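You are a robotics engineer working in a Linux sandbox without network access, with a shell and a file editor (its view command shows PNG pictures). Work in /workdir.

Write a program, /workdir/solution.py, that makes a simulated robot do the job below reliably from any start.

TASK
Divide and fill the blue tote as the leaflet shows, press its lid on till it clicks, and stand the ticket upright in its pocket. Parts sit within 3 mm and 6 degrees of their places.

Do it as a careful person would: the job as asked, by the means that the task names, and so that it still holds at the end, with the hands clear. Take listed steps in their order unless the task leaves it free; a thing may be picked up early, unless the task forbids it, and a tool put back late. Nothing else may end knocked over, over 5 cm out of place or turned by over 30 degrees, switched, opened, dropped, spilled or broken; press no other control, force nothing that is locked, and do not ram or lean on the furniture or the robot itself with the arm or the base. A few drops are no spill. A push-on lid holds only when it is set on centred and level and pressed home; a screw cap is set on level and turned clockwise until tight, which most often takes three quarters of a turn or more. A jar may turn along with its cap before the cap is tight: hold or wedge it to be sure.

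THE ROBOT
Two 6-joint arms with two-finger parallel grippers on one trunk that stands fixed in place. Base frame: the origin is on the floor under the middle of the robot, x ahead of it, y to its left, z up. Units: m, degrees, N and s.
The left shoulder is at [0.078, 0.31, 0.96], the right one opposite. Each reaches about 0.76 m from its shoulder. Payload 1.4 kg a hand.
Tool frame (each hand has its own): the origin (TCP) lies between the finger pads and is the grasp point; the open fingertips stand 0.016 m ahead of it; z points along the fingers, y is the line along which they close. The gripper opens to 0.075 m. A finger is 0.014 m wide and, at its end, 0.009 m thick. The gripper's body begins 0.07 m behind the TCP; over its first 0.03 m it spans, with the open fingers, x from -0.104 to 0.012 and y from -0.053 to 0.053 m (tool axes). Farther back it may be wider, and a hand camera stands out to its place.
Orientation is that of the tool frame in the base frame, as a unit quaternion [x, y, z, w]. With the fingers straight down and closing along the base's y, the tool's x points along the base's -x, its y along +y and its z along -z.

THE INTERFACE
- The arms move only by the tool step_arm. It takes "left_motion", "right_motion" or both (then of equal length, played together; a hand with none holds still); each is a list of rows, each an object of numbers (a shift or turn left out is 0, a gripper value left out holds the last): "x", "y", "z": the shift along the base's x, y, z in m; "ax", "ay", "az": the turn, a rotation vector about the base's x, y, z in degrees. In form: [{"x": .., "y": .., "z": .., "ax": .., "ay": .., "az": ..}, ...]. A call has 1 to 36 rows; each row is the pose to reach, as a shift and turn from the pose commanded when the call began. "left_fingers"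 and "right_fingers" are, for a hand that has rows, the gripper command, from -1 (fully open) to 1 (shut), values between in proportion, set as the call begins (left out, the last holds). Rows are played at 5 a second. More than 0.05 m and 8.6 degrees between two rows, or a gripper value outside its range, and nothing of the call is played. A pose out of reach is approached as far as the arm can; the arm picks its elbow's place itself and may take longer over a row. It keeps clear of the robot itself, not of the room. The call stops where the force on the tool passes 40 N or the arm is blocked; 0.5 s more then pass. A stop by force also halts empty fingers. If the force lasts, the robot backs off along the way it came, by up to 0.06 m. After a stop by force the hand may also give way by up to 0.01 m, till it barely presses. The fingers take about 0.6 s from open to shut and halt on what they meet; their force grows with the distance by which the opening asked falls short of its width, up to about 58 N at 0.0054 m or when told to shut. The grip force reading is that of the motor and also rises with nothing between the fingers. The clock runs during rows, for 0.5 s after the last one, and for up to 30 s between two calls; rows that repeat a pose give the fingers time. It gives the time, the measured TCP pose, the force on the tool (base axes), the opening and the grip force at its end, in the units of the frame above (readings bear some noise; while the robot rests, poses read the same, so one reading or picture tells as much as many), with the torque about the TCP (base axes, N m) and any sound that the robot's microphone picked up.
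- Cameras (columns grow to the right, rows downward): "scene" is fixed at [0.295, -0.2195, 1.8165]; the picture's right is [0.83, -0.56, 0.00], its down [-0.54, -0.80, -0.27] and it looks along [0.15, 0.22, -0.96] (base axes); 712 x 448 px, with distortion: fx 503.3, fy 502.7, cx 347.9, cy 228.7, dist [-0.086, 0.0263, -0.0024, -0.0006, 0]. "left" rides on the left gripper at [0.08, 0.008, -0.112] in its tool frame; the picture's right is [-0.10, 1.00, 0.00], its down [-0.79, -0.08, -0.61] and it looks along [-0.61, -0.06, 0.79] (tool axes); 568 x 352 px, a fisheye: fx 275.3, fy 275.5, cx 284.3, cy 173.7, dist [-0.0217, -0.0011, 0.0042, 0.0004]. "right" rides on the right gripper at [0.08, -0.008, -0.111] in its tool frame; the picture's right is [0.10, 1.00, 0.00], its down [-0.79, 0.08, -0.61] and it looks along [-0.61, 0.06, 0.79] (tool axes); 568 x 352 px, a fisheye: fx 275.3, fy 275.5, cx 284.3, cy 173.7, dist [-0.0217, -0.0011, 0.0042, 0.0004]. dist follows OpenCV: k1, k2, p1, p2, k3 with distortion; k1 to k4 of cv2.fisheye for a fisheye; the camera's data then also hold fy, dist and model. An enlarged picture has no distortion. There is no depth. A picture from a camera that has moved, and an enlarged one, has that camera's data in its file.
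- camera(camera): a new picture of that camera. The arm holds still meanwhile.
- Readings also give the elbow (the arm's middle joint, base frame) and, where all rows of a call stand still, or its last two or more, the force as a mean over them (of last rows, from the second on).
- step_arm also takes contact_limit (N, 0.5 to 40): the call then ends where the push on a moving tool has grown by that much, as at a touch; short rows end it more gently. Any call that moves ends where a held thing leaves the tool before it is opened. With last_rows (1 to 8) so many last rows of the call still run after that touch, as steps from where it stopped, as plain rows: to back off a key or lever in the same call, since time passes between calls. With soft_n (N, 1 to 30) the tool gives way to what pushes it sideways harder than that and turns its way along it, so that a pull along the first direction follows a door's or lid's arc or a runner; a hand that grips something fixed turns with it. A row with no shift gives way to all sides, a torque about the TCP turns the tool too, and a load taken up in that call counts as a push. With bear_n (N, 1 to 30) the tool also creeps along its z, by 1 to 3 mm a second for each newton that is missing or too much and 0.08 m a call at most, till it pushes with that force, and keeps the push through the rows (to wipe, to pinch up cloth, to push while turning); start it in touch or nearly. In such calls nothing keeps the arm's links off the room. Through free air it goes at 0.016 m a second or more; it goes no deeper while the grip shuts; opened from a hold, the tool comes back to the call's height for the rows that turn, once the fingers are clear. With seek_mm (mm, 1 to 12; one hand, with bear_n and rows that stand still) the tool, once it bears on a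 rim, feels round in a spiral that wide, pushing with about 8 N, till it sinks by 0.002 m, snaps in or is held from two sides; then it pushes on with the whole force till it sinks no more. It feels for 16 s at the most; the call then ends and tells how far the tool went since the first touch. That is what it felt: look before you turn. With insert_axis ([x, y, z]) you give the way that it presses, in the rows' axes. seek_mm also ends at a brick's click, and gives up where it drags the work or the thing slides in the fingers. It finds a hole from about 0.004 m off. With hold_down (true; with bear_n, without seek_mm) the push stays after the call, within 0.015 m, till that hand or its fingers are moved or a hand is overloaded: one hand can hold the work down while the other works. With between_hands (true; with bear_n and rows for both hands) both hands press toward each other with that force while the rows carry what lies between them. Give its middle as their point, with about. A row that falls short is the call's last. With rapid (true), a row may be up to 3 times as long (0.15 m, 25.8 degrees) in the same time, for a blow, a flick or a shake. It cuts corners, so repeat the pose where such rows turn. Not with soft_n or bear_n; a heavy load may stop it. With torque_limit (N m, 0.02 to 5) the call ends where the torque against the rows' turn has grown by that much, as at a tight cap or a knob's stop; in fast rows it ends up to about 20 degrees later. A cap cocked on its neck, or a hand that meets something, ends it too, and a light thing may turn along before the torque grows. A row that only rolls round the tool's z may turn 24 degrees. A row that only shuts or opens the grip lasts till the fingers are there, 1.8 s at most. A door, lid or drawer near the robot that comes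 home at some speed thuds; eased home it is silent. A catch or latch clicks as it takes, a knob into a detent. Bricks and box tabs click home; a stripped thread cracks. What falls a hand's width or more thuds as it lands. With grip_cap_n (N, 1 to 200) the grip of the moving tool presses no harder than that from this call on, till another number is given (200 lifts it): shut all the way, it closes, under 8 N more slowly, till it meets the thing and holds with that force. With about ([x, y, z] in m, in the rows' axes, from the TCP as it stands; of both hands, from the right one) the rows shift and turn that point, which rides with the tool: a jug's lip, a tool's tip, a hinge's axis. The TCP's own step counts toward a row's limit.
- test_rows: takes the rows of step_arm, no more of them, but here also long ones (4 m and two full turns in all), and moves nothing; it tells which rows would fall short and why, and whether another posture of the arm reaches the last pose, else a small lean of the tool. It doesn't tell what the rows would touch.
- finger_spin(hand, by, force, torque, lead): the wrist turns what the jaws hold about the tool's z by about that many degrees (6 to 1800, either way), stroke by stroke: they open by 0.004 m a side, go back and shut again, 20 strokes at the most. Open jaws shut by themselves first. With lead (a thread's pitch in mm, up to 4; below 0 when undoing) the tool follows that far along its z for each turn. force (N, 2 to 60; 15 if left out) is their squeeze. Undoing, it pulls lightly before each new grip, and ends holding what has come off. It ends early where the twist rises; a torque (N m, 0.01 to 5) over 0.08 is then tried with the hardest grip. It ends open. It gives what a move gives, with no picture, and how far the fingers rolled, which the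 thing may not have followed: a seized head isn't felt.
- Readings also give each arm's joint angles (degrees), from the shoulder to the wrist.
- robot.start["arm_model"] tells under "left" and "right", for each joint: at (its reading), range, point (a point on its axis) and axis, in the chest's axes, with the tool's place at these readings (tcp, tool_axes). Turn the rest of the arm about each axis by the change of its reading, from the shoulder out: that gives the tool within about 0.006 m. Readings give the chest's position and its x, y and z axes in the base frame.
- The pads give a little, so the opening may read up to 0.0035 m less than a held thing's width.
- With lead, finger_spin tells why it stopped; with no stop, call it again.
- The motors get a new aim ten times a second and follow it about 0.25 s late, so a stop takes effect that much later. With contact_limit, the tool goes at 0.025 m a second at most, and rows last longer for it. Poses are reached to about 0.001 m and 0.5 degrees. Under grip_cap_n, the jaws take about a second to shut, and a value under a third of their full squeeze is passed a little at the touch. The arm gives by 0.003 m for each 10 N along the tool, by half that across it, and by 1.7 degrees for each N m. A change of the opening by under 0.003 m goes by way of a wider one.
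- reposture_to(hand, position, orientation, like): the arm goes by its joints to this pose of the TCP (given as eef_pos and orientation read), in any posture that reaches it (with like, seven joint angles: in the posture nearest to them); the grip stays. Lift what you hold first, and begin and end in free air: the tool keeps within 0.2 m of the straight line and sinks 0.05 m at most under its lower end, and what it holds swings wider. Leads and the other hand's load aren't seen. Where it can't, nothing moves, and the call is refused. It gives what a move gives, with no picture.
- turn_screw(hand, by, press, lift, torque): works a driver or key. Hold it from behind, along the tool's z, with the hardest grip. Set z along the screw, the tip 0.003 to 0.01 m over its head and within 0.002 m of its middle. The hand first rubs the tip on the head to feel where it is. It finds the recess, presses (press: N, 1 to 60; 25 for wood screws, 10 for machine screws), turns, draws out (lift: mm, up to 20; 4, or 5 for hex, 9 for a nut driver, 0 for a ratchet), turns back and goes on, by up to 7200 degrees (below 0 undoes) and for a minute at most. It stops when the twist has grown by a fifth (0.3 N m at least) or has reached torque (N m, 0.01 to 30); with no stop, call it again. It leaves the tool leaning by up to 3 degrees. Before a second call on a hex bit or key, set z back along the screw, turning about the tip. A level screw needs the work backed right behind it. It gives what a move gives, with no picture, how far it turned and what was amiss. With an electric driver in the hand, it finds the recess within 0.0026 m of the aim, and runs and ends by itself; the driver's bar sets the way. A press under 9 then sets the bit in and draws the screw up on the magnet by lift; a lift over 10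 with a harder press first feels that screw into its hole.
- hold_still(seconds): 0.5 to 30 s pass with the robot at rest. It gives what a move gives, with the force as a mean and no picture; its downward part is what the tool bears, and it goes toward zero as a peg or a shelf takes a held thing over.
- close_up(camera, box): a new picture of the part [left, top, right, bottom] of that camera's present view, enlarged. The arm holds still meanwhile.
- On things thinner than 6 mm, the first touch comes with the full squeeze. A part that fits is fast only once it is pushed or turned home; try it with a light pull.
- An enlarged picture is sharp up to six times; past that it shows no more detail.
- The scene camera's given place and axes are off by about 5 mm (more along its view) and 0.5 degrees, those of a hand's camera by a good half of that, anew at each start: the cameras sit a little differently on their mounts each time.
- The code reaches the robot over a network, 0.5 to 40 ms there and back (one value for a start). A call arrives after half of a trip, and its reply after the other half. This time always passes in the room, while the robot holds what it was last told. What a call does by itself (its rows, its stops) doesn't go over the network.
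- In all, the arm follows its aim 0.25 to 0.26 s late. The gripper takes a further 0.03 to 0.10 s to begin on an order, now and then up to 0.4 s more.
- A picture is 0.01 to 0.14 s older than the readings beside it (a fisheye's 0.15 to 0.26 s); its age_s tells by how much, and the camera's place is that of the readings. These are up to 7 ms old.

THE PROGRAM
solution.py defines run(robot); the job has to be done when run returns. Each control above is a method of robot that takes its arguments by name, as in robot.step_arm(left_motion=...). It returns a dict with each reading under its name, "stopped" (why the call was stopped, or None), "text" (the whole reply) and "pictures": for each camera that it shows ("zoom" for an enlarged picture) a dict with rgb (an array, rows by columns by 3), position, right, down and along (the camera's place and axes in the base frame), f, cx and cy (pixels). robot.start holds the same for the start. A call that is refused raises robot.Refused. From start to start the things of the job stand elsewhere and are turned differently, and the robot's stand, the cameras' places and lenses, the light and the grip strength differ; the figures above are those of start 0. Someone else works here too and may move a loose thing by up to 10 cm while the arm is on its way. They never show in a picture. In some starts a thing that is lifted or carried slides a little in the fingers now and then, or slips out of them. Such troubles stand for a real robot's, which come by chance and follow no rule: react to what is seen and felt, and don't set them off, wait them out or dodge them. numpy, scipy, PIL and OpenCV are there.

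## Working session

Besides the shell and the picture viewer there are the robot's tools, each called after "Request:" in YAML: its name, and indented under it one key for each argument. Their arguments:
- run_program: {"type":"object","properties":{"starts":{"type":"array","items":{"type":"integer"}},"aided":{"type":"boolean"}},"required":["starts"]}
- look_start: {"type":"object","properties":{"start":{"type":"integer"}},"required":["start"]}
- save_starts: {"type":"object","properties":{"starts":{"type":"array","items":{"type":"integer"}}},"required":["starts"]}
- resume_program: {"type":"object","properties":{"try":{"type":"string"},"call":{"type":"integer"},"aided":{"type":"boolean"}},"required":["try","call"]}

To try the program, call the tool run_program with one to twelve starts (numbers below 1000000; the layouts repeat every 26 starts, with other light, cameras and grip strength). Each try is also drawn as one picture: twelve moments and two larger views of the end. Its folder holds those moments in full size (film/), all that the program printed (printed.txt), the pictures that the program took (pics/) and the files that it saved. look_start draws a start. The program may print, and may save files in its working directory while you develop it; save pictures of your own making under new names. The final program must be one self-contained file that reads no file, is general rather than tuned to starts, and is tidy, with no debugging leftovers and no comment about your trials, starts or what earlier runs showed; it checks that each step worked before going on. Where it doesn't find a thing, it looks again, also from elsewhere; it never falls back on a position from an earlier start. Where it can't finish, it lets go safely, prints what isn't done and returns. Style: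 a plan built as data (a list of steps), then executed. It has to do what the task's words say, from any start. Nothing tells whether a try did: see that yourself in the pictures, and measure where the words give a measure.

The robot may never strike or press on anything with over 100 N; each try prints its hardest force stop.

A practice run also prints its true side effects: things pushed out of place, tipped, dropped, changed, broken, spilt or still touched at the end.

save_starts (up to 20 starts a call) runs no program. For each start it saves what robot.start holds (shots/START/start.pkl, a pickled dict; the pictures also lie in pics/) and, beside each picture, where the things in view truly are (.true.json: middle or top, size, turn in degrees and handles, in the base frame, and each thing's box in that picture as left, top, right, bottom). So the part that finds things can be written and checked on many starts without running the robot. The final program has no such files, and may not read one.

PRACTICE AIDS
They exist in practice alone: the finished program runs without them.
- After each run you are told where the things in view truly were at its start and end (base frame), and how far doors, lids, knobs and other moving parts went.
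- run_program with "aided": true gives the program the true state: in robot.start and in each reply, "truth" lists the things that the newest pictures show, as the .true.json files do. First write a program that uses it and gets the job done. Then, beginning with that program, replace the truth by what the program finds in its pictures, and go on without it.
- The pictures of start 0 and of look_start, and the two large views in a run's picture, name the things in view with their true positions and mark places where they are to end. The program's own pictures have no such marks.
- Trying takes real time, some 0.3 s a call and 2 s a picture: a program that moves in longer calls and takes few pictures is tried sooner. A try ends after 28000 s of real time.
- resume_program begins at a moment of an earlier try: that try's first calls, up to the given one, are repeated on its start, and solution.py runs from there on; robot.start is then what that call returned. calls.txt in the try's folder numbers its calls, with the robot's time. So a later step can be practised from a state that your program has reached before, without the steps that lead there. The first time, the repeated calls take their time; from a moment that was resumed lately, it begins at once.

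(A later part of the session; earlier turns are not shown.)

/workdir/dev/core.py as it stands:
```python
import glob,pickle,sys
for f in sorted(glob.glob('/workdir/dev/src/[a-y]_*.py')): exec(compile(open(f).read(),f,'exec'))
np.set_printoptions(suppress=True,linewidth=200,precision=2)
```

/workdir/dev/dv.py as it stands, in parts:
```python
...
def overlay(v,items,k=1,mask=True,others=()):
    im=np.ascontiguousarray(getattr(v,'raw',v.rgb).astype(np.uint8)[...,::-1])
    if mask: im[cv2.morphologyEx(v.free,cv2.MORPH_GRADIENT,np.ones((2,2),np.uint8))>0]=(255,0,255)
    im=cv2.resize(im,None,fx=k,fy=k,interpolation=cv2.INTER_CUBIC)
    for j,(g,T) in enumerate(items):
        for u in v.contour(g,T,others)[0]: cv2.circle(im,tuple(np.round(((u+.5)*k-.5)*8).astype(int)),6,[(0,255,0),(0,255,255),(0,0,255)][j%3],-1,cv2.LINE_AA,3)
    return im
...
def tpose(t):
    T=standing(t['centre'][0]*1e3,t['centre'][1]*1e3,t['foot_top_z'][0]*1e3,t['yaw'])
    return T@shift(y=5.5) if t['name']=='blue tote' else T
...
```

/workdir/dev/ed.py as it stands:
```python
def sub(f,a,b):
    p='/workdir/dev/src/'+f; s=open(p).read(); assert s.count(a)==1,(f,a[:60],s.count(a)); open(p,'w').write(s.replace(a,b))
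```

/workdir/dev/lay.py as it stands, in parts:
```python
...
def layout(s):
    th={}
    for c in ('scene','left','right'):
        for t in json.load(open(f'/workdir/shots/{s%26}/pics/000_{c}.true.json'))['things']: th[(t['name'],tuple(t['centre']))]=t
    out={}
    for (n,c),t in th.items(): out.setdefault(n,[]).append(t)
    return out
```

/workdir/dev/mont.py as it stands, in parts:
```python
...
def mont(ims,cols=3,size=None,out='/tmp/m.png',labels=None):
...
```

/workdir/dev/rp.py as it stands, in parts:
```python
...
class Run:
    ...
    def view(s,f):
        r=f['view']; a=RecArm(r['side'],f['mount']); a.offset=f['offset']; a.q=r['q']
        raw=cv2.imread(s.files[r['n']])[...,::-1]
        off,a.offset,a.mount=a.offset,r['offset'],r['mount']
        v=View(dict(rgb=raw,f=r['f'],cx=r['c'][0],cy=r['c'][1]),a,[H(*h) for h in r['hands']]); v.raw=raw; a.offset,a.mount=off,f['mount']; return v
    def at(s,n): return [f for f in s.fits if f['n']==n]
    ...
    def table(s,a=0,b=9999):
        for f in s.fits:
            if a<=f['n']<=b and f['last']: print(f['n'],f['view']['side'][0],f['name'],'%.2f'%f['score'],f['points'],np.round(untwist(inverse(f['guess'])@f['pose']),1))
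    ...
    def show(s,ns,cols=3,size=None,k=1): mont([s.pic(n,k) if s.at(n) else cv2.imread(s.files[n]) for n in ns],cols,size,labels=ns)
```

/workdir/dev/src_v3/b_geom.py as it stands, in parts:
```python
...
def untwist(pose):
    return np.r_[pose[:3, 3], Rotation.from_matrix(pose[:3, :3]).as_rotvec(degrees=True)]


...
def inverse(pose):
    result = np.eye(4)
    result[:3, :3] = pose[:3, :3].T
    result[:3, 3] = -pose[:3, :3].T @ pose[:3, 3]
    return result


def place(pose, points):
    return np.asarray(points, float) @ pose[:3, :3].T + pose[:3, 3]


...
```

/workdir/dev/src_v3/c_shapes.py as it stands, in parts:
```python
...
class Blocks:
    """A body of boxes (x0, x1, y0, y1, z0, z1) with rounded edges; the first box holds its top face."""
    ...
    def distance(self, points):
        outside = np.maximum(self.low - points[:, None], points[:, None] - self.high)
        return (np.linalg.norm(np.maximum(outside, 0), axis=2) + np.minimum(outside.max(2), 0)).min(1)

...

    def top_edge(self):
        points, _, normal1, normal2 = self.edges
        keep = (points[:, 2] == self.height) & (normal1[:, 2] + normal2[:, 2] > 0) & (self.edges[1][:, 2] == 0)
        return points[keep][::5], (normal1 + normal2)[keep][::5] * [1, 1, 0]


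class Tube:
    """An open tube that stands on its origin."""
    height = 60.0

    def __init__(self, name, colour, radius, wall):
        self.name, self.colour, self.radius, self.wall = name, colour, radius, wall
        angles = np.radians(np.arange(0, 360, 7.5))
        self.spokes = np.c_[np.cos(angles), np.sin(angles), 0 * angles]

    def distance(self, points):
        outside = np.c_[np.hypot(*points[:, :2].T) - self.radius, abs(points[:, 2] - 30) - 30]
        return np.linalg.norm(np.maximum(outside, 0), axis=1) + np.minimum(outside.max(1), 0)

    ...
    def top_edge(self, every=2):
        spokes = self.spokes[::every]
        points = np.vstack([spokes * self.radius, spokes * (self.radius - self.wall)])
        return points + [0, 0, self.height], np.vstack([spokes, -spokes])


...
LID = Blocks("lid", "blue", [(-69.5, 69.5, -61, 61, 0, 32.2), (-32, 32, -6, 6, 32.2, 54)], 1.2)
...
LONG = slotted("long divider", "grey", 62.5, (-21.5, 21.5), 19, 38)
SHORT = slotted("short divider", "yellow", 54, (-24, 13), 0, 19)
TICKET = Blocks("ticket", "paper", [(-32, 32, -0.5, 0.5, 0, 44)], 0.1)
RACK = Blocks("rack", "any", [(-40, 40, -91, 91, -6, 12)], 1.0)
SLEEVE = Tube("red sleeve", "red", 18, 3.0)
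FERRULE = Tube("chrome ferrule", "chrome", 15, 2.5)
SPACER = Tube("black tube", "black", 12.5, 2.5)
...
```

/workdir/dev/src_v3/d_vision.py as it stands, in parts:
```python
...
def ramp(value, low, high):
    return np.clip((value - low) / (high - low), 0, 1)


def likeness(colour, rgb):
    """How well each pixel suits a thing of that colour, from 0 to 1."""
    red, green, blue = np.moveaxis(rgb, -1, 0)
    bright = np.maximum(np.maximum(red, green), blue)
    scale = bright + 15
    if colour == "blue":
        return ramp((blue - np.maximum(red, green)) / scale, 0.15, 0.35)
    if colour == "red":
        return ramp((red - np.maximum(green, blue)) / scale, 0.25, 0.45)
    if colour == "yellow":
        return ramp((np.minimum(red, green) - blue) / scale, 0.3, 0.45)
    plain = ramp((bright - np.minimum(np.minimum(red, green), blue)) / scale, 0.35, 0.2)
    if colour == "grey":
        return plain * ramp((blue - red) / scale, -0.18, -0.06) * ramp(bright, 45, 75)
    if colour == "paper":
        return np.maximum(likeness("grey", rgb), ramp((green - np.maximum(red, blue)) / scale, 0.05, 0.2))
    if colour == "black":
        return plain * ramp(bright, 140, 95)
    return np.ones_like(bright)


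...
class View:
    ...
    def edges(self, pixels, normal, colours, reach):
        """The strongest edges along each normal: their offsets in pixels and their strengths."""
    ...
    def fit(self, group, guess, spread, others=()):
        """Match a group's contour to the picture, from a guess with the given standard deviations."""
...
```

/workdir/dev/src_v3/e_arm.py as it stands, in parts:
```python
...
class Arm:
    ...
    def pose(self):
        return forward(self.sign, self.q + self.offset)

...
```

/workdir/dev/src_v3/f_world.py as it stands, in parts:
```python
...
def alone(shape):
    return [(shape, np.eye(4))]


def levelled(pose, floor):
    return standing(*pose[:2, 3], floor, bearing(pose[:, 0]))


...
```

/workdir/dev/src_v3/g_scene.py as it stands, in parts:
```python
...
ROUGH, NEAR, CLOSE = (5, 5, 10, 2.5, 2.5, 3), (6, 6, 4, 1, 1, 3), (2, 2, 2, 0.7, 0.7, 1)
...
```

```bash
cd /workdir/dev; python3 - <<'E'
from ed import sub
sub('c_shapes.py','''class Tube:
    """An open tube''','''class Comb(Blocks):
    """A slotted block, known by the edges of its top face alone."""

    def outline(self, eye):
        return tuple(self.top_edge(1, True))


class Tube:
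    """An open tube''')
sub('c_shapes.py','''    def top_edge(self):
        points, _, normal1, normal2 = self.edges
        keep = (points[:, 2] == self.height) & (normal1[:, 2] + normal2[:, 2] > 0) & (self.edges[1][:, 2] == 0)
        return points[keep][::5], (normal1 + normal2)[keep][::5] * [1, 1, 0]
''','''    def top_edge(self, every=5):
        """Points on the edge of the top face, with their outward directions."""
        points, along, normal1, normal2 = self.edges
        keep = (points[:, 2] == self.height) & (normal1[:, 2] + normal2[:, 2] > 0) & (along[:, 2] == 0)
        return points[keep][::every], (normal1 + normal2)[keep][::every] * [1, 1, 0]
''')
sub('c_shapes.py','''        return tuple(self.top_edge(1, True))
''','''        points, outward = self.top_edge(2)
        return points, np.cross([0, 0, 1], outward), outward
''')
sub('c_shapes.py','''RACK = Blocks("rack", "any", [(-40, 40, -91, 91, -6, 12)], 1.0)
''','''TEETH = [-91] + [slot + side for slot in range(-76, 77, 38) for side in (-1.8, 1.8)] + [91]
RACK = Comb("rack", "wood", [(-39.5, 39.5, y0, y1, -6, 12) for y0, y1 in zip(TEETH[::2], TEETH[1::2])], 0)
''')
sub('d_vision.py','''    plain = ramp(''','''    if colour == "wood":
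        return ramp((red - blue) / scale, 0.12, 0.22) * ramp((green - blue) / scale, 0.5, 0.4) * ramp(bright, 30, 90)
    plain = ramp(''')
E
cat > r4.py <<'E'
from rp import *
import time
def staged(v,pose,parts,others,spread=NEAR):
    parts=list(parts)
    m=v.fit(alone(RACK)+parts,pose,spread,others); s0=m.score
    sc=[]
    for i,(s,p) in enumerate(parts):
        o=others+[(a,m.pose@b) for j,(a,b) in enumerate(parts) if j!=i]+[(RACK,m.pose)]
        k=v.fit(alone(s),m.pose@p,(1.5,0.3,0.1,4,0.1,0.1),o); parts[i]=(s,inverse(m.pose)@k.pose); sc.append('%.2f/%+.1f/%+.1f'%(k.score,untwist(parts[i][1])[3],parts[i][1][0,3]))
    m2=v.fit(alone(RACK)+parts,m.pose,CLOSE,others)
    return s0,m,m2,parts,sc
ims=[];lab=[]
for name,ns in (('027_start26',(66,68,82,84,108,110,126,128,508)),('027_start29',(49,51,66,68,85,87,103,105)),('027_start36',(82,84,102,107,109)),('027_start48',(47,49,63,65,71,73,79))):
    R=Run(name)
    for n in ns:
        f=R.at(n)[0]; v=R.view(f); O=[o for o in f['O'] if o[0] is not RACK]
        g=levelled(f['guess'],f['guess'][2,3]) 
        t=time.time()
        b=v.fit(alone(RACK),g,NEAR,O+[(s,g@p) for s,p in f['G']])
        s0,m,m2,parts,sc=staged(v,g,f['G'],O)
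        print(name[-2:],n,'old %.2f'%f['score'],'body %.2f %d'%(b.score,b.points),np.round(untwist(inverse(m2.pose)@b.pose),1),'grp %.2f %.2f'%(s0,m2.score),np.round(show(m2.pose),1),sc,'%.1fs'%(time.time()-t))
        if n in (66,508,102,65,79,87): 
            ims.append(overlay(v,[(alone(RACK)+parts,m2.pose)],1,others=O)); lab.append(name[-2:]+'#%d'%n)
mont(ims[:6],3,568,labels=lab)
E
python3 r4.py
```

```text
26 66 old 0.55 body 0.72 124 [-0.2 -0.4 -0.6  0.8 -0.5  0.1] grp 0.66 0.79 [519.1 220.2 745.7  -0.7   0.3 -78. ] ['0.97/+0.4/+0.0', '0.98/+0.3/+0.1', '0.90/-1.2/+0.3', '0.83/+0.4/+0.0', '0.37/-0.2/-0.1'] 0.7s
26 68 old 0.55 body 0.73 148 [-0.7 -0.1  0.   0.1 -0.1 -0.1] grp 0.70 0.78 [518.5 220.2 744.9  -0.7   0.3 -78. ] ['0.98/+0.1/-0.0', '0.99/+0.1/+0.1', '0.88/-2.7/+0.3', '0.79/+0.2/+0.1', '0.41/+0.1/+1.9'] 0.7s
26 82 old 0.51 body 0.74 174 [-0.7 -0.6  1.1  0.1 -0.   0.2] grp 0.58 0.68 [516.7 219.7 743.9  -0.2  -0.3 -77.8] ['0.92/-0.1/+0.1', '1.00/-0.1/+0.0', '0.56/+4.7/-0.3', '0.57/-0.2/+0.5'] 0.6s
26 84 old 0.46 body 0.73 161 [-0.6 -0.1 -0.2  0.6 -0.3  0.1] grp 0.59 0.71 [514.6 219.1 743.9  -0.9   0.2 -77.7] ['0.96/+0.3/-0.1', '0.99/+0.2/+0.1', '0.51/+4.4/+0.0', '0.54/-2.2/-0.4'] 0.6s
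26 108 old 0.63 body 0.74 217 [-0.7  0.5  1.2  0.6  0.1  0.1] grp 0.68 0.77 [515.6 220.6 745.1  -0.6   0.1 -77.6] ['0.89/-1.1/+0.6', '0.97/+0.3/+0.4', '0.57/-2.1/+0.2'] 0.5s
26 110 old 0.64 body 0.68 225 [-0.7  0.4  1.   0.5 -0.1  0.1] grp 0.70 0.71 [515.5 220.3 745.1  -0.6   0.2 -77.5] ['0.86/+0.1/-0.0', '0.95/+0.2/-0.0', '0.57/-2.2/-0.5'] 0.6s
26 126 old 0.75 body 0.84 237 [-1.5  1.3  2.5  1.2 -0.2  0.4] grp 0.71 0.76 [512.4 219.  743.6  -1.2   0.2 -77.4] ['0.96/-0.1/+0.3', '0.59/-0.7/+0.0'] 0.4s
26 128 old 0.62 body 0.77 246 [-0.2  0.3  0.4  0.3 -0.1  0.2] grp 0.72 0.77 [513.7 220.1 745.3  -0.3   0.  -77.2] ['0.86/+0.1/+0.5', '0.58/-1.9/+0.6'] 0.4s
26 508 old 0.42 body 0.73 165 [-0.2  0.3 -1.1 -1.4  0.8  0.2] grp 0.59 0.60 [510.9 217.8 746.6   0.9  -0.8 -76.9] ['0.60/+0.0/-0.2'] 0.2s
29 49 old 0.67 body 0.41 221 [ 0.5  0.5 -1.3  0.5 -0.9  0.1] grp 0.77 0.77 [447.  264.6 748.7  -0.4   0.4 -75.3] ['0.96/+0.1/-0.0', '0.98/+0.0/+0.1', '0.65/-0.1/-0.0', '0.99/+0.1/+0.7', '0.70/+0.3/-0.0'] 0.9s
29 51 old 0.56 body 0.49 157 [-0.7 -0.4  0.2  0.6 -0.   0.2] grp 0.65 0.78 [447.3 264.4 748.5  -0.5   0.2 -75.5] ['0.97/+0.2/+0.0', '0.98/+0.1/+0.1', '0.69/-0.2/+0.0', '0.92/-1.7/+0.6', '0.65/+0.1/+1.2'] 0.9s
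29 66 old 0.64 body 0.75 186 [-0.6  0.   0.1 -0.1 -0.2 -0.1] grp 0.71 0.82 [446.3 264.3 748.6  -0.7   0.4 -75.1] ['0.98/+0.3/-0.0', '0.98/+0.2/+0.1', '0.92/-1.5/+0.6', '0.68/+0.0/-0.2'] 0.6s
29 68 old 0.63 body 0.71 156 [-0.9  0.   0.4  0.2 -0.   0. ] grp 0.70 0.84 [447.1 264.3 748.5  -0.6   0.3 -75.2] ['0.98/+0.3/-0.0', '0.99/+0.2/+0.1', '0.93/-1.6/+0.5', '0.70/+0.0/-0.2'] 0.5s
29 85 old 0.63 body 0.80 212 [-0.8  0.6  1.3  0.2  0.3  0. ] grp 0.72 0.78 [444.2 264.2 748.6  -0.3   0.  -74.7] ['0.81/-0.1/+0.4', '0.98/+0.2/+0.6', '0.68/+0.4/+1.3'] 0.5s
29 87 old 0.62 body 0.73 207 [-1.6  0.6  1.1  0.3 -0.2  0.1] grp 0.69 0.73 [444.5 263.8 748.1  -0.5   0.5 -74.8] ['0.84/-1.4/+0.3', '0.96/+0.2/-0.1', '0.70/+0.4/+0.5'] 0.5s
29 103 old 0.73 body 0.86 239 [-2.   1.9  3.7  2.   0.1  0.2] grp 0.70 0.75 [442.1 262.  746.7  -1.9   0.1 -74.6] ['0.93/-0.0/+0.8', '0.69/+0.9/+0.3'] 0.4s
29 105 old 0.73 body 0.73 258 [-0.6  0.8  1.2  0.5  0.   0.1] grp 0.72 0.76 [443.3 264.4 748.6  -0.6   0.1 -74.5] ['0.84/+0.1/+0.7', '0.71/+0.5/+1.2'] 0.4s
36 82 old 0.54 body 0.68 107 [ 0.8 -0.9  1.   0.   0.1 -0.1] grp 0.66 0.68 [ 592.2  313.3  745.7   -0.5   -0.1 -108.4] ['0.98/-0.1/+0.0', '0.96/+0.1/-0.1', '0.71/+0.0/+0.0', '0.70/+0.0/-0.0', '0.09/+0.6/+0.0'] 0.6s
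36 84 old 0.55 body 0.61 169 [ 0.7 -0.8  0.8 -0.2  0.2 -0.1] grp 0.68 0.69 [ 593.   313.1  745.3   -0.4   -0.1 -108.4] ['0.96/-0.1/-0.0', '0.95/+0.1/-0.1', '0.78/+0.0/+0.2', '0.74/-0.0/-0.0', '0.08/+0.7/-0.0'] 0.6s
36 102 old 0.58 body 0.47 240 [ 2.1  0.5  3.2  1.  -0.5 -0.6] grp 0.75 0.80 [ 587.9  313.1  738.1   -2.7   -0.6 -108.1] ['0.98/-0.1/-0.1', '0.99/-0.0/-0.1', '0.82/+0.0/-0.1', '0.50/-1.3/-0.4'] 0.6s
36 107 old 0.57 body 0.74 123 [ 0.6 -1.5  2.6 -0.5 -0.2 -0.2] grp 0.72 0.73 [ 592.4  311.7  746.8    0.7   -0.  -108.1] ['0.81/-1.4/-0.1', '0.00/+0.0/-0.0', '0.78/-0.0/-0.2', '0.61/+0.3/+0.0'] 0.5s
36 109 old 0.57 body 0.44 260 [ 2.4  0.1  2.8 -0.1 -0.8 -0.1] grp 0.74 0.78 [ 607.   312.6  749.8   -0.6    0.1 -108.2] ['0.99/-0.1/-0.0', '0.99/-0.0/-0.1', '0.81/+0.0/-0.1', '0.45/-1.3/-0.3'] 0.6s
48 47 old 0.69 body 0.67 180 [-0.6 -0.2 -0.   0.4 -0.3 -0. ] grp 0.80 0.83 [505.7 369.6 746.7  -0.8   0.4 -80.5] ['0.95/+0.3/+0.0', '0.96/+0.2/+0.1', '0.98/-0.4/+0.5', '0.90/+0.5/+0.1', '0.66/-0.1/-0.3'] 0.7s
48 49 old 0.57 body 0.51 166 [-0.7 -0.2 -0.   0.3 -0.2 -0. ] grp 0.72 0.80 [505.8 369.7 746.2  -0.7   0.4 -80.6] ['0.97/+0.1/-0.0', '0.96/+0.1/+0.1', '0.91/-2.1/+0.6', '0.85/+0.3/+0.1', '0.69/+0.1/-0.3'] 0.7s
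48 63 old 0.48 body 0.62 196 [-0.5  0.2  0.7 -0.6 -0.1 -0.1] grp 0.48 0.76 [504.2 369.7 746.2   0.    0.4 -80.7] ['0.96/-0.1/-0.0', '0.96/+3.1/-0.4', '0.63/+2.8/+0.5', '0.71/+0.2/+0.3'] 0.5s
48 65 old 0.39 body 0.55 162 [-1.4  0.5  3.4  1.3 -0.   0.1] grp 0.49 0.57 [504.2 368.7 743.4  -1.8   0.2 -80.8] ['0.90/+0.3/+0.2', '0.72/+0.1/+0.0', '0.53/+4.7/+0.4', '0.64/+2.5/+1.6'] 0.6s
48 71 old 0.48 body 0.59 208 [-0.4  0.2  0.6 -0.5 -0.1 -0. ] grp 0.46 0.75 [504.5 369.1 746.6   0.1   0.3 -80.7] ['0.92/-0.1/-0.0', '0.96/+3.1/-0.4', '0.61/+2.8/+0.4', '0.72/+0.2/+0.3'] 0.6s
48 73 old 0.42 body 0.55 162 [-1.3  0.5  3.4  1.3 -0.   0.1] grp 0.49 0.58 [504.3 368.8 743.7  -1.7   0.3 -80.8] ['0.90/+0.3/+0.3', '0.71/+0.2/+0.0', '0.53/+4.6/+0.4', '0.69/-0.1/-1.1'] 0.5s
48 79 old 0.31 body 0.67 189 [-0.5  0.2  0.7 -0.7 -0.1 -0.1] grp 0.47 0.75 [504.  369.7 746.2  -0.    0.4 -80.7] ['0.96/-0.1/-0.0', '0.97/+3.1/-0.4', '0.60/+2.8/+0.4', '0.72/+0.2/+0.3'] 1.2s
```

View /tmp/m.png

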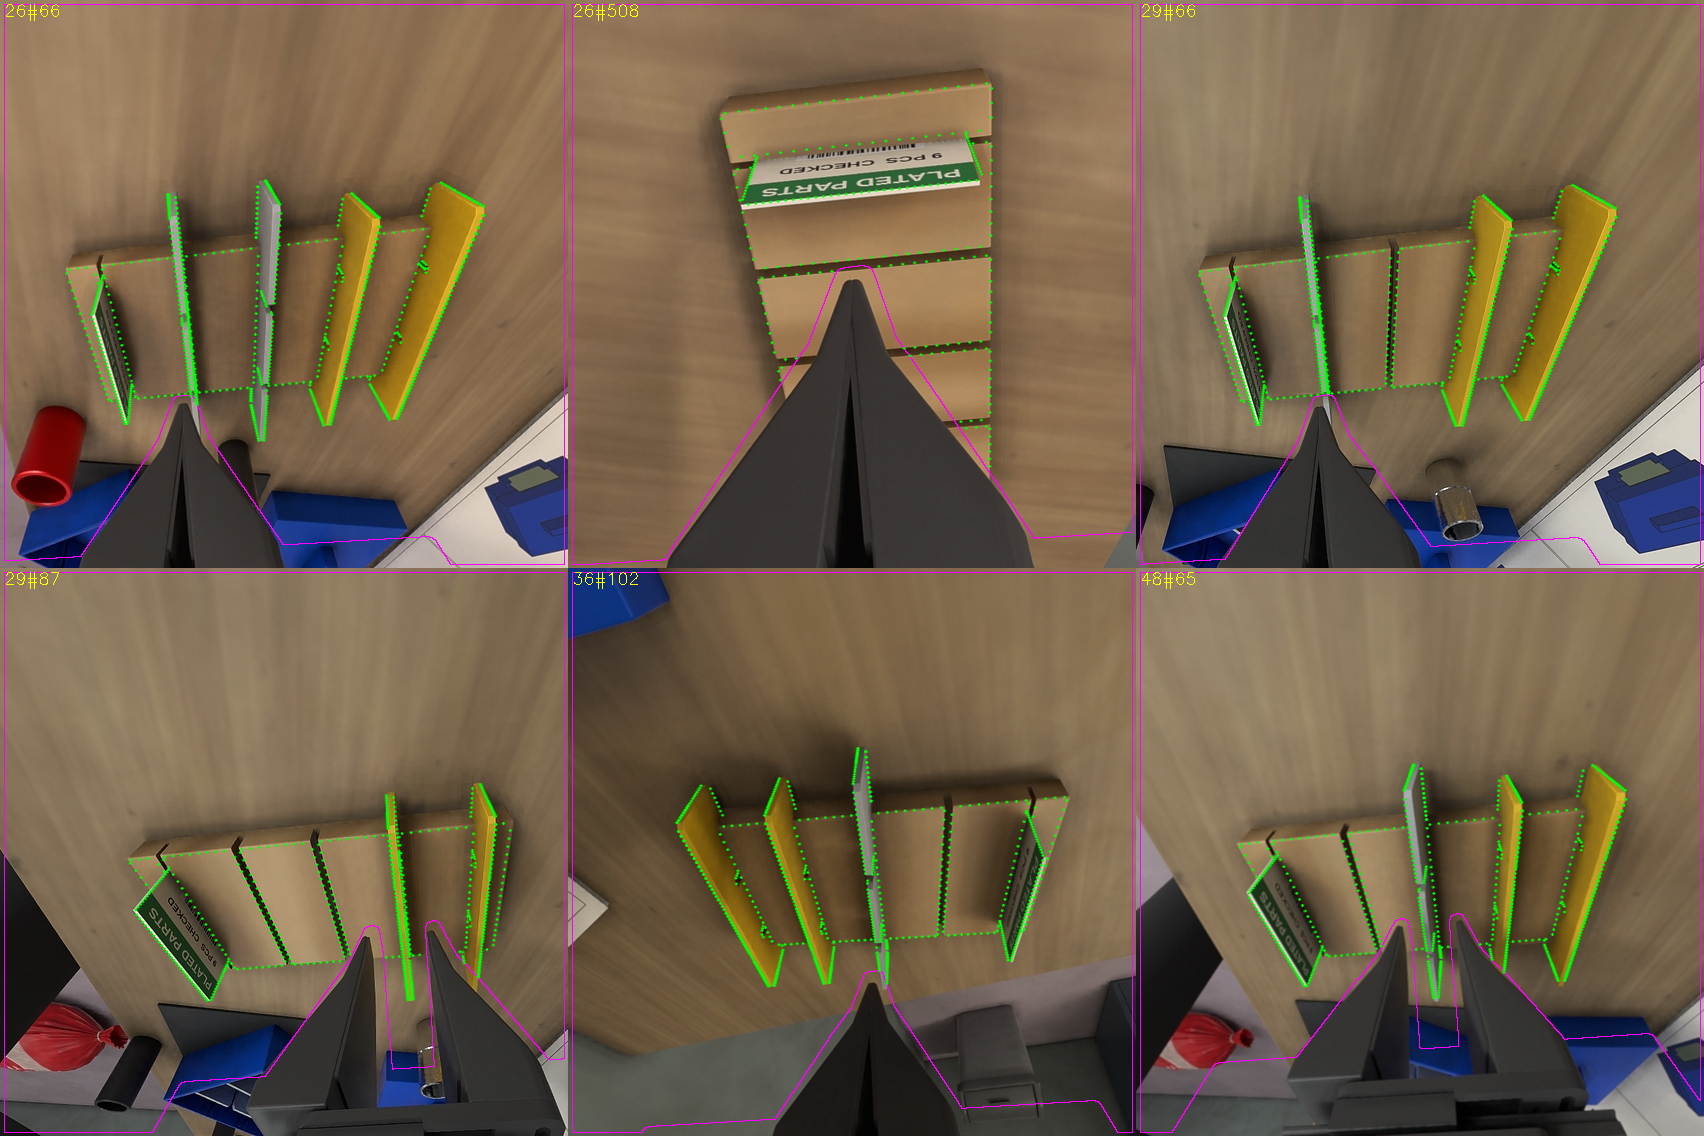

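```bash
cd /workdir/dev; grep -n -i -E "drop|found|trouble|TAKE" ../runs/027_start29/notes.txt | tail -25; cat > r5.py <<'E'
from rp import *
R=Run('027_start29')
ns=sorted({f['n'] for f in R.fits if f['last'] and f['n']>120})
print(ns)
R.table(120,175)
E
python3 r5.py
```

```text
108:#151 FOUND red sleeve [-0.6 -0.2  3.6  3.7  1.4 -0. ]
111:#155 FOUND red sleeve [ 4.1 -0.1 -3.8  3.  -0.5 -0. ]
114:#159 FOUND red sleeve [-1.9  0.7  0.7  3.3  0.8  0. ]
119:#168 trouble the red sleeve can't be found
120:#168 TAKE red sleeve right 22 2.9
140:#191 TAKE red sleeve right 22 3.6
145:#201 trouble the red sleeve can't be found
146:#201 TAKE red sleeve right 22 3.6
151:#210 trouble the red sleeve can't be found
152:#210 TAKE red sleeve right 22 3.6
155:#214 FOUND red sleeve [ 2.6 -1.1 -3.7  2.9 -0.7 -0. ]
158:#218 FOUND red sleeve [-3.5  0.7  3.5  3.6  1.7  0. ]
162:#227 trouble the red sleeve can't be found
163:#227 TAKE red sleeve right 22 3.6
164:#236 trouble the red sleeve can't be found
165:#236 TAKE red sleeve right 22 3.6
166:#240 FOUND red sleeve [-44.2 181.9  17.   -1.6  -0.6  -0.1]
167:#244 FOUND red sleeve [-132.8  194.6    4.2    0.2    0.    -0. ]
168:#248 FOUND red sleeve [0.7 2.8 2.9 1.4 0.9 0. ]
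169:#252 FOUND red sleeve [ 0.4 -0.2  4.1  1.6  0.4 -0. ]
170:#256 FOUND red sleeve [ 0.4  0.3  4.   1.6  0.2 -0. ]
171:#260 FOUND red sleeve [ 0.7 -0.2  3.9  1.4  0.2 -0. ]
172:#264 FOUND red sleeve [-0.9  0.4  3.5  1.5 -0.  -0. ]
173:#268 FOUND red sleeve [-0.   1.2  3.4  1.6  0.4  0. ]
174:#268 trouble the hand doesn't come to rest over the red sleeve
[124, 127, 129, 131, 137, 139, 141, 143, 146, 149, 151, 153, 155, 157, 159, 161, 163, 165, 168, 171, 173, 178, 180, 182, 184, 186, 191, 194, 196, 198, 201, 203, 205, 207, 210, 212, 214, 216, 218, 220, 222, 224, 227, 229, 231, 233, 236, 238, 240, 242, 244, 246, 248, 250, 252, 254, 256, 258, 260, 262, 264, 266, 268]
124 l tote 0.90 546 [ 0.4  0.   1.   0.  -0.1  0. ]
124 l short divider 0.95 171 [ 0.  -1.4  0.8 -2.4 -0.5  0.1]
127 r red sleeve 0.80 165 [-4.4  0.8 -4.1 -0.2 -0.4 -0. ]
129 r red sleeve 0.78 165 [-0.1  0.1  0.7  0.  -0.1 -0. ]
131 r red sleeve 0.77 165 [-0.4  0.3 -0.4 -0.1  0.  -0. ]
137 r red sleeve 0.93 61 [-0.4  1.5 -4.8 -0.6  0.3 -0. ]
137 r red sleeve 0.16 118 [ 0.9  2.4 -0.   0.9  0.1 -0. ]
137 r red sleeve 0.42 167 [ 6.7  3.9 15.9 -2.6  0.2  0. ]
137 r red sleeve 0.84 52 [ 1.9  2.2 -0.3  0.1 -0.3  0. ]
137 r red sleeve 0.51 81 [-4.   4.3  2.9  3.   1.6  0. ]
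139 r red sleeve 0.13 166 [ 1.8 -2.6 -1.3  0.6 -0.2  0. ]
141 r red sleeve 0.92 60 [-0.3  2.2 -5.6 -0.6  0.4 -0. ]
141 r red sleeve 0.16 128 [ 1.2  2.8 -0.2  1.5  0.  -0. ]
141 r red sleeve 0.40 167 [ 6.3  4.6 16.1 -2.8  0.4  0. ]
141 r red sleeve 0.08 166 [ 4.7 -2.8 -1.2  0.4  0.5 -0. ]
141 r red sleeve 0.11 139 [ 7.   0.2 -3.6  0.2 -0.1  0. ]
143 r red sleeve 0.96 64 [-0.8  1.6 -0.9  1.   0.6 -0. ]
143 r red sleeve 0.14 165 [-0.9  0.5  0.1 -0.1 -0.3  0. ]
143 r red sleeve 0.16 165 [ 1.1 -0.5 -0.3 -0.3 -0.6 -0. ]
143 r red sleeve 0.43 167 [-3.8  3.9 13.5 -2.7 -0.5  0. ]
143 r red sleeve 0.37 167 [ 2.2  6.3  6.6 -1.1  0.1  0. ]
146 r red sleeve 0.12 157 [ 1.4 -0.  -2.9  0.2  0.3 -0. ]
146 r red sleeve 0.20 116 [ 0.  -0.4 -0.8 -0.1 -0.4  0. ]
146 r red sleeve 0.07 147 [ 0.6 -0.7 -2.2 -0.3 -0.6  0. ]
146 r red sleeve 0.00 0 [0. 0. 0. 0. 0. 0.]
149 r red sleeve 0.10 165 [ 2.7 -1.2 -0.6  0.  -0.2 -0. ]
151 r red sleeve 0.92 60 [-0.3  2.2 -5.3 -0.6  0.4 -0. ]
151 r red sleeve 0.15 131 [ 1.5  4.  -0.3  1.3  0.1 -0. ]
151 r red sleeve 0.18 167 [-2.1  1.6  0.2  0.2  0.3  0. ]
151 r red sleeve 0.11 139 [ 7.   0.6 -2.9  0.2 -0.1  0. ]
151 r red sleeve 0.50 82 [-4.6  4.8  3.6  3.7  1.4  0. ]
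153 r red sleeve 0.13 165 [ 2.4 -3.1 -1.7  1.  -0.6 -0. ]
155 r red sleeve 0.91 55 [-0.6  1.9 -3.9 -0.2  0.4 -0. ]
155 r red sleeve 0.13 135 [-0.1  2.8 -2.3  0.5 -0.1  0. ]
155 r red sleeve 0.17 167 [-1.7  1.7  0.8  0.2  0.4  0. ]
155 r red sleeve 0.11 139 [ 1.5  0.4 -1.6  0.1 -1.3 -0. ]
155 r red sleeve 0.54 74 [-1.4  4.9 -3.8  3.  -0.5  0. ]
157 r red sleeve 0.15 165 [-0.9 -2.7 -1.6  0.9 -0.2  0. ]
159 r red sleeve 0.91 57 [-0.2  2.7 -4.9 -0.5  0.3  0. ]
159 r red sleeve 0.17 133 [ 0.9 -2.1 -3.1  0.1  0.4  0. ]
159 r red sleeve 0.17 167 [-2.6  2.3  0.9  0.1  0.2  0. ]
159 r red sleeve 0.51 80 [-2.9  5.7  0.7  3.3  0.8 -0. ]
159 r red sleeve 0.11 139 [ 7.2  0.5 -2.7  0.3 -0.6 -0. ]
161 r red sleeve 0.14 165 [ 1.2 -3.3 -1.7  1.  -0.3  0. ]
163 r red sleeve 0.93 57 [-0.2  1.7 -4.7 -0.5  0.5 -0. ]
163 r red sleeve 0.17 135 [ 1.  -2.1 -3.5  0.2  0.4  0. ]
163 r red sleeve 0.15 166 [ 3.3 -1.1  0.3 -0.2  0.4 -0. ]
163 r red sleeve 0.49 82 [-1.4  5.4 -3.1  2.9 -0.1 -0. ]
163 r red sleeve 0.11 139 [ 7.2  0.8 -2.   0.3 -0.4  0. ]
165 r red sleeve 0.99 64 [-0.6  2.1 -1.2  1.   0.6 -0. ]
165 r red sleeve 0.16 165 [-0.2  0.6 -0.4 -0.4 -0.1  0. ]
165 r red sleeve 0.16 165 [ 1.4 -0.  -1.  -0.6 -0.4  0. ]
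165 r red sleeve 0.44 167 [-2.5  4.3 13.2 -2.7 -0.4 -0. ]
165 r red sleeve 0.39 167 [ 3.1  6.2  6.8 -1.5 -0.7  0. ]
168 r red sleeve 0.14 162 [ 0.9 -0.1 -1.1  0.2  0.1  0. ]
168 r red sleeve 0.00 12 [0. 0. 0. 0. 0. 0.]
168 r red sleeve 0.19 137 [-3.9 -0.5  5.1 -1.8  0.7  0. ]
168 r red sleeve 0.21 55 [-8.4 -2.9 16.8  0.7 -2.2  0. ]
171 r red sleeve 0.81 165 [-2.6  0.6 -2.7  0.1 -0.3 -0. ]
173 r red sleeve 0.80 165 [ 0.   0.9  0.5 -0.  -0.2 -0. ]
```

```bash
cd /workdir/dev; cat > r5.py <<'E'
from rp import *
R=Run('027_start29')
mont([cv2.imread(R.files[n]) for n in (131,137,139,143,146,149,165,168)],4,420,labels=(131,137,139,143,146,149,165,168))
for n in (137,143,146): print([t for t in R.at(n)[0]['view']['truth'] if 'sleeve' in t['name']])
E
python3 r5.py; sed -n 128,138p ../runs/027_start29/calls.txt | cut -c1-260
```

```text
[{'name': 'anodised grip sleeve', 'centre': [0.612, -0.304, 0.758], 'size': [0.036, 0.036, 0.06], 'yaw': 81.0, 'tilt': 90, 'foot_top_z': [0.733, 0.783]}, {'name': 'anodised grip sleeve', 'centre': [0.558, -0.088, 0.77], 'size': [0.036, 0.036, 0.06], 'yaw': 24.0, 'tilt': 0, 'foot_top_z': [0.74, 0.8]}, {'name': 'anodised grip sleeve', 'centre': [0.429, -0.189, 0.77], 'size': [0.036, 0.036, 0.06], 'yaw': 79.0, 'tilt': 0, 'foot_top_z': [0.74, 0.8]}]
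[{'name': 'anodised grip sleeve', 'centre': [0.612, -0.304, 0.758], 'size': [0.036, 0.036, 0.06], 'yaw': 81.0, 'tilt': 90, 'foot_top_z': [0.733, 0.783]}, {'name': 'anodised grip sleeve', 'centre': [0.558, -0.088, 0.77], 'size': [0.036, 0.036, 0.06], 'yaw': 24.0, 'tilt': 0, 'foot_top_z': [0.74, 0.8]}, {'name': 'anodised grip sleeve', 'centre': [0.429, -0.189, 0.77], 'size': [0.036, 0.036, 0.06], 'yaw': 79.0, 'tilt': 0, 'foot_top_z': [0.74, 0.8]}]
[{'name': 'anodised grip sleeve', 'centre': [0.612, -0.304, 0.758], 'size': [0.036, 0.036, 0.06], 'yaw': 81.0, 'tilt': 90, 'foot_top_z': [0.733, 0.783]}, {'name': 'anodised grip sleeve', 'centre': [0.558, -0.088, 0.77], 'size': [0.036, 0.036, 0.06], 'yaw': 24.0, 'tilt': 0, 'foot_top_z': [0.74, 0.8]}, {'name': 'anodised grip sleeve', 'centre': [0.429, -0.189, 0.77], 'size': [0.036, 0.036, 0.06], 'yaw': 79.0, 'tilt': 0, 'foot_top_z': [0.74, 0.8]}]
128 265.5 s step_arm
129 265.5 s close_up
130 268.6 s step_arm
131 268.6 s close_up
132 270.2 s step_arm
133 271.5 s step_arm
134 274.5 s step_arm
135 275.7 s step_arm
136 278.8 s step_arm
137 278.8 s close_up
138 284.2 s step_arm
```

View /tmp/m.png

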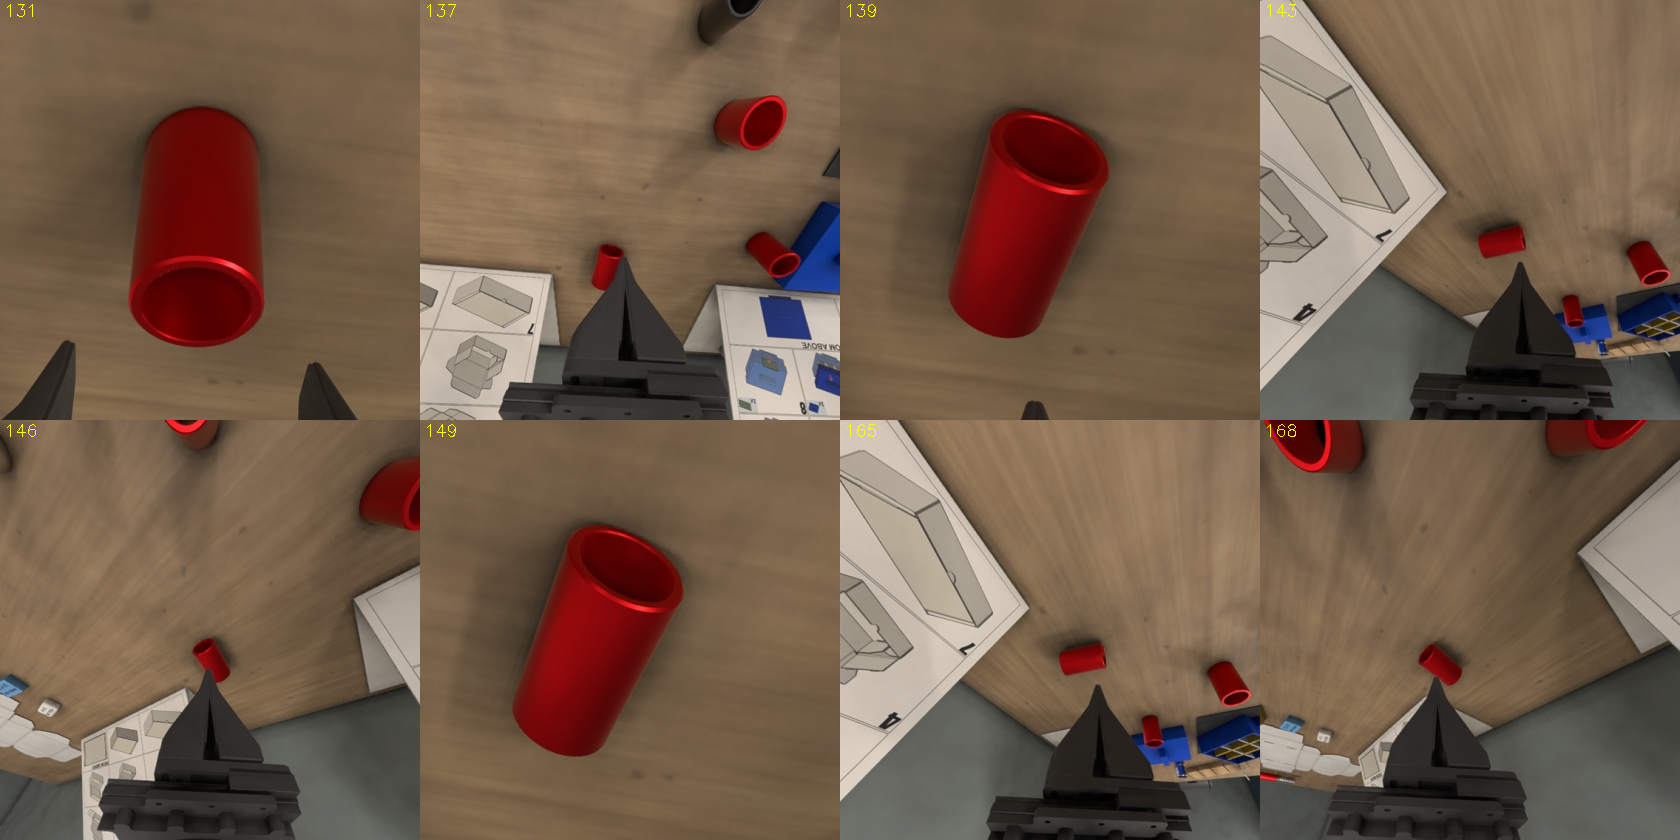

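```bash
cd /workdir/dev; cat > r6.py <<'E'
from rp import *
import core
# optimise rack geometry against the plates
D=[]
for name,ns in (('027_start26',(108,110,126,128,130)),('027_start29',(66,68,85,87,103,105,107)),('027_start36',(102,109)),('027_start48',(47,49))):
    R=Run(name)
    for n in ns:
        f=R.at(n)[0]; D.append((R.view(f),f))
def ev(w,top,sw,L):
    T=[-L]+[s+d for s in range(-76,77,38) for d in (-sw,sw)]+[L]
    S=Comb('rack','wood',[(-w,w,a,b,-6,top) for a,b in zip(T[::2],T[1::2])],0); out=[]
    for v,f in D:
        O=[o for o in f['O'] if o[0] is not RACK]
        out.append(v.fit(alone(S)+f['G'],f['pose'],CLOSE,O).score)
    return np.mean(out)
x=[39.5,12,1.8,91]; best=ev(*x); print(best)
for it in range(2):
  for i,d in enumerate((0.5,0.5,0.3,1)):
    for s in (1,-1):
        while True:
            y=list(x); y[i]+=s*d; e=ev(*y)
            if e>best+0.001: x,best=y,e; print(x,best)
            else: break
E
timeout 550 python3 r6.py
cat > r7.py <<'E'
from rp import *
for s in range(26):
    L=layout(s); T=tpose(L['blue tote'][0]); out=[]
    for k,sh in (('tote lid',LID),('anodised grip sleeve',SLEEVE),('grooved chrome ferrule',FERRULE),('blacked spacer tube',SPACER),('batch ticket',TICKET),('long divider',LONG),('short divider',SHORT)):
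        out.append(min([sh.distance(place(inverse(tpose(t)),[T[:3,3]+[0,0,20]]))[0] for t in L.get(k,[])]+[999]))
    print(s,np.round(T[:2,3]),np.round(out))
E
python3 r7.py
```

```text
0.7110250474308748
[40.0, 12, 1.8, 91] 0.7349695904415491
[40.0, 11.5, 1.8, 91] 0.7473310831439431
[40.0, 11.5, 1.5, 91] 0.7516462728739114
[40.0, 11.5, 1.5, 92] 0.7658701904205667
0 [450.   4.] [142. 117. 121. 122. 177. 160. 212.]
1 [348. 194.] [162. 157. 237. 348. 189. 116. 111.]
2 [372.  68.] [100. 237. 346. 156. 178. 132. 146.]
3 [385.  44.] [104. 199. 156. 109. 178. 160. 211.]
4 [426. 149.] [114. 187. 168. 198. 236. 184. 190.]
5 [432. 140.] [101. 136. 157. 104. 236. 182. 189.]
6 [383.  71.] [150. 156. 166. 148. 227. 196. 223.]
7 [312.  48.] [125. 251. 171. 214. 201. 178. 218.]
8 [336. 179.] [110. 234. 337. 222. 142. 104. 131.]
9 [428. 183.] [116. 189. 157. 173. 158. 135. 182.]
10 [482.  90.] [ 87. 345. 146. 118. 236. 197. 211.]
11 [326. 147.] [116. 163. 173. 189. 190. 166. 207.]
12 [362. 111.] [125. 134. 101. 286. 283. 224. 223.]
13 [302.  -8.] [160. 124. 275. 129. 280. 267. 318.]
14 [367.  -7.] [116. 145. 152. 145. 215. 184. 213.]
15 [337.  20.] [ 96. 353. 143. 236. 233. 194. 207.]
16 [361.  79.] [125. 195. 230. 251. 188. 138. 150.]
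17 [405.  38.] [133. 202. 144. 178. 146. 155. 227.]
18 [387. 128.] [108. 189. 126. 134. 176. 147. 184.]
19 [371. -31.] [118. 181. 122. 178. 304. 267. 279.]
20 [355. 122.] [129. 175. 162. 157. 235. 204. 231.]
21 [444. 136.] [ 92. 133. 133. 143. 182. 169. 225.]
22 [482. 173.] [112. 178. 202. 214. 154. 123. 162.]
23 [492. 178.] [107. 158. 129. 221. 261. 207. 213.]
24 [389. 199.] [109. 139. 159. 169. 172. 170. 235.]
25 [436. 113.] [115. 150. 187. 206. 155. 180. 256.]
```

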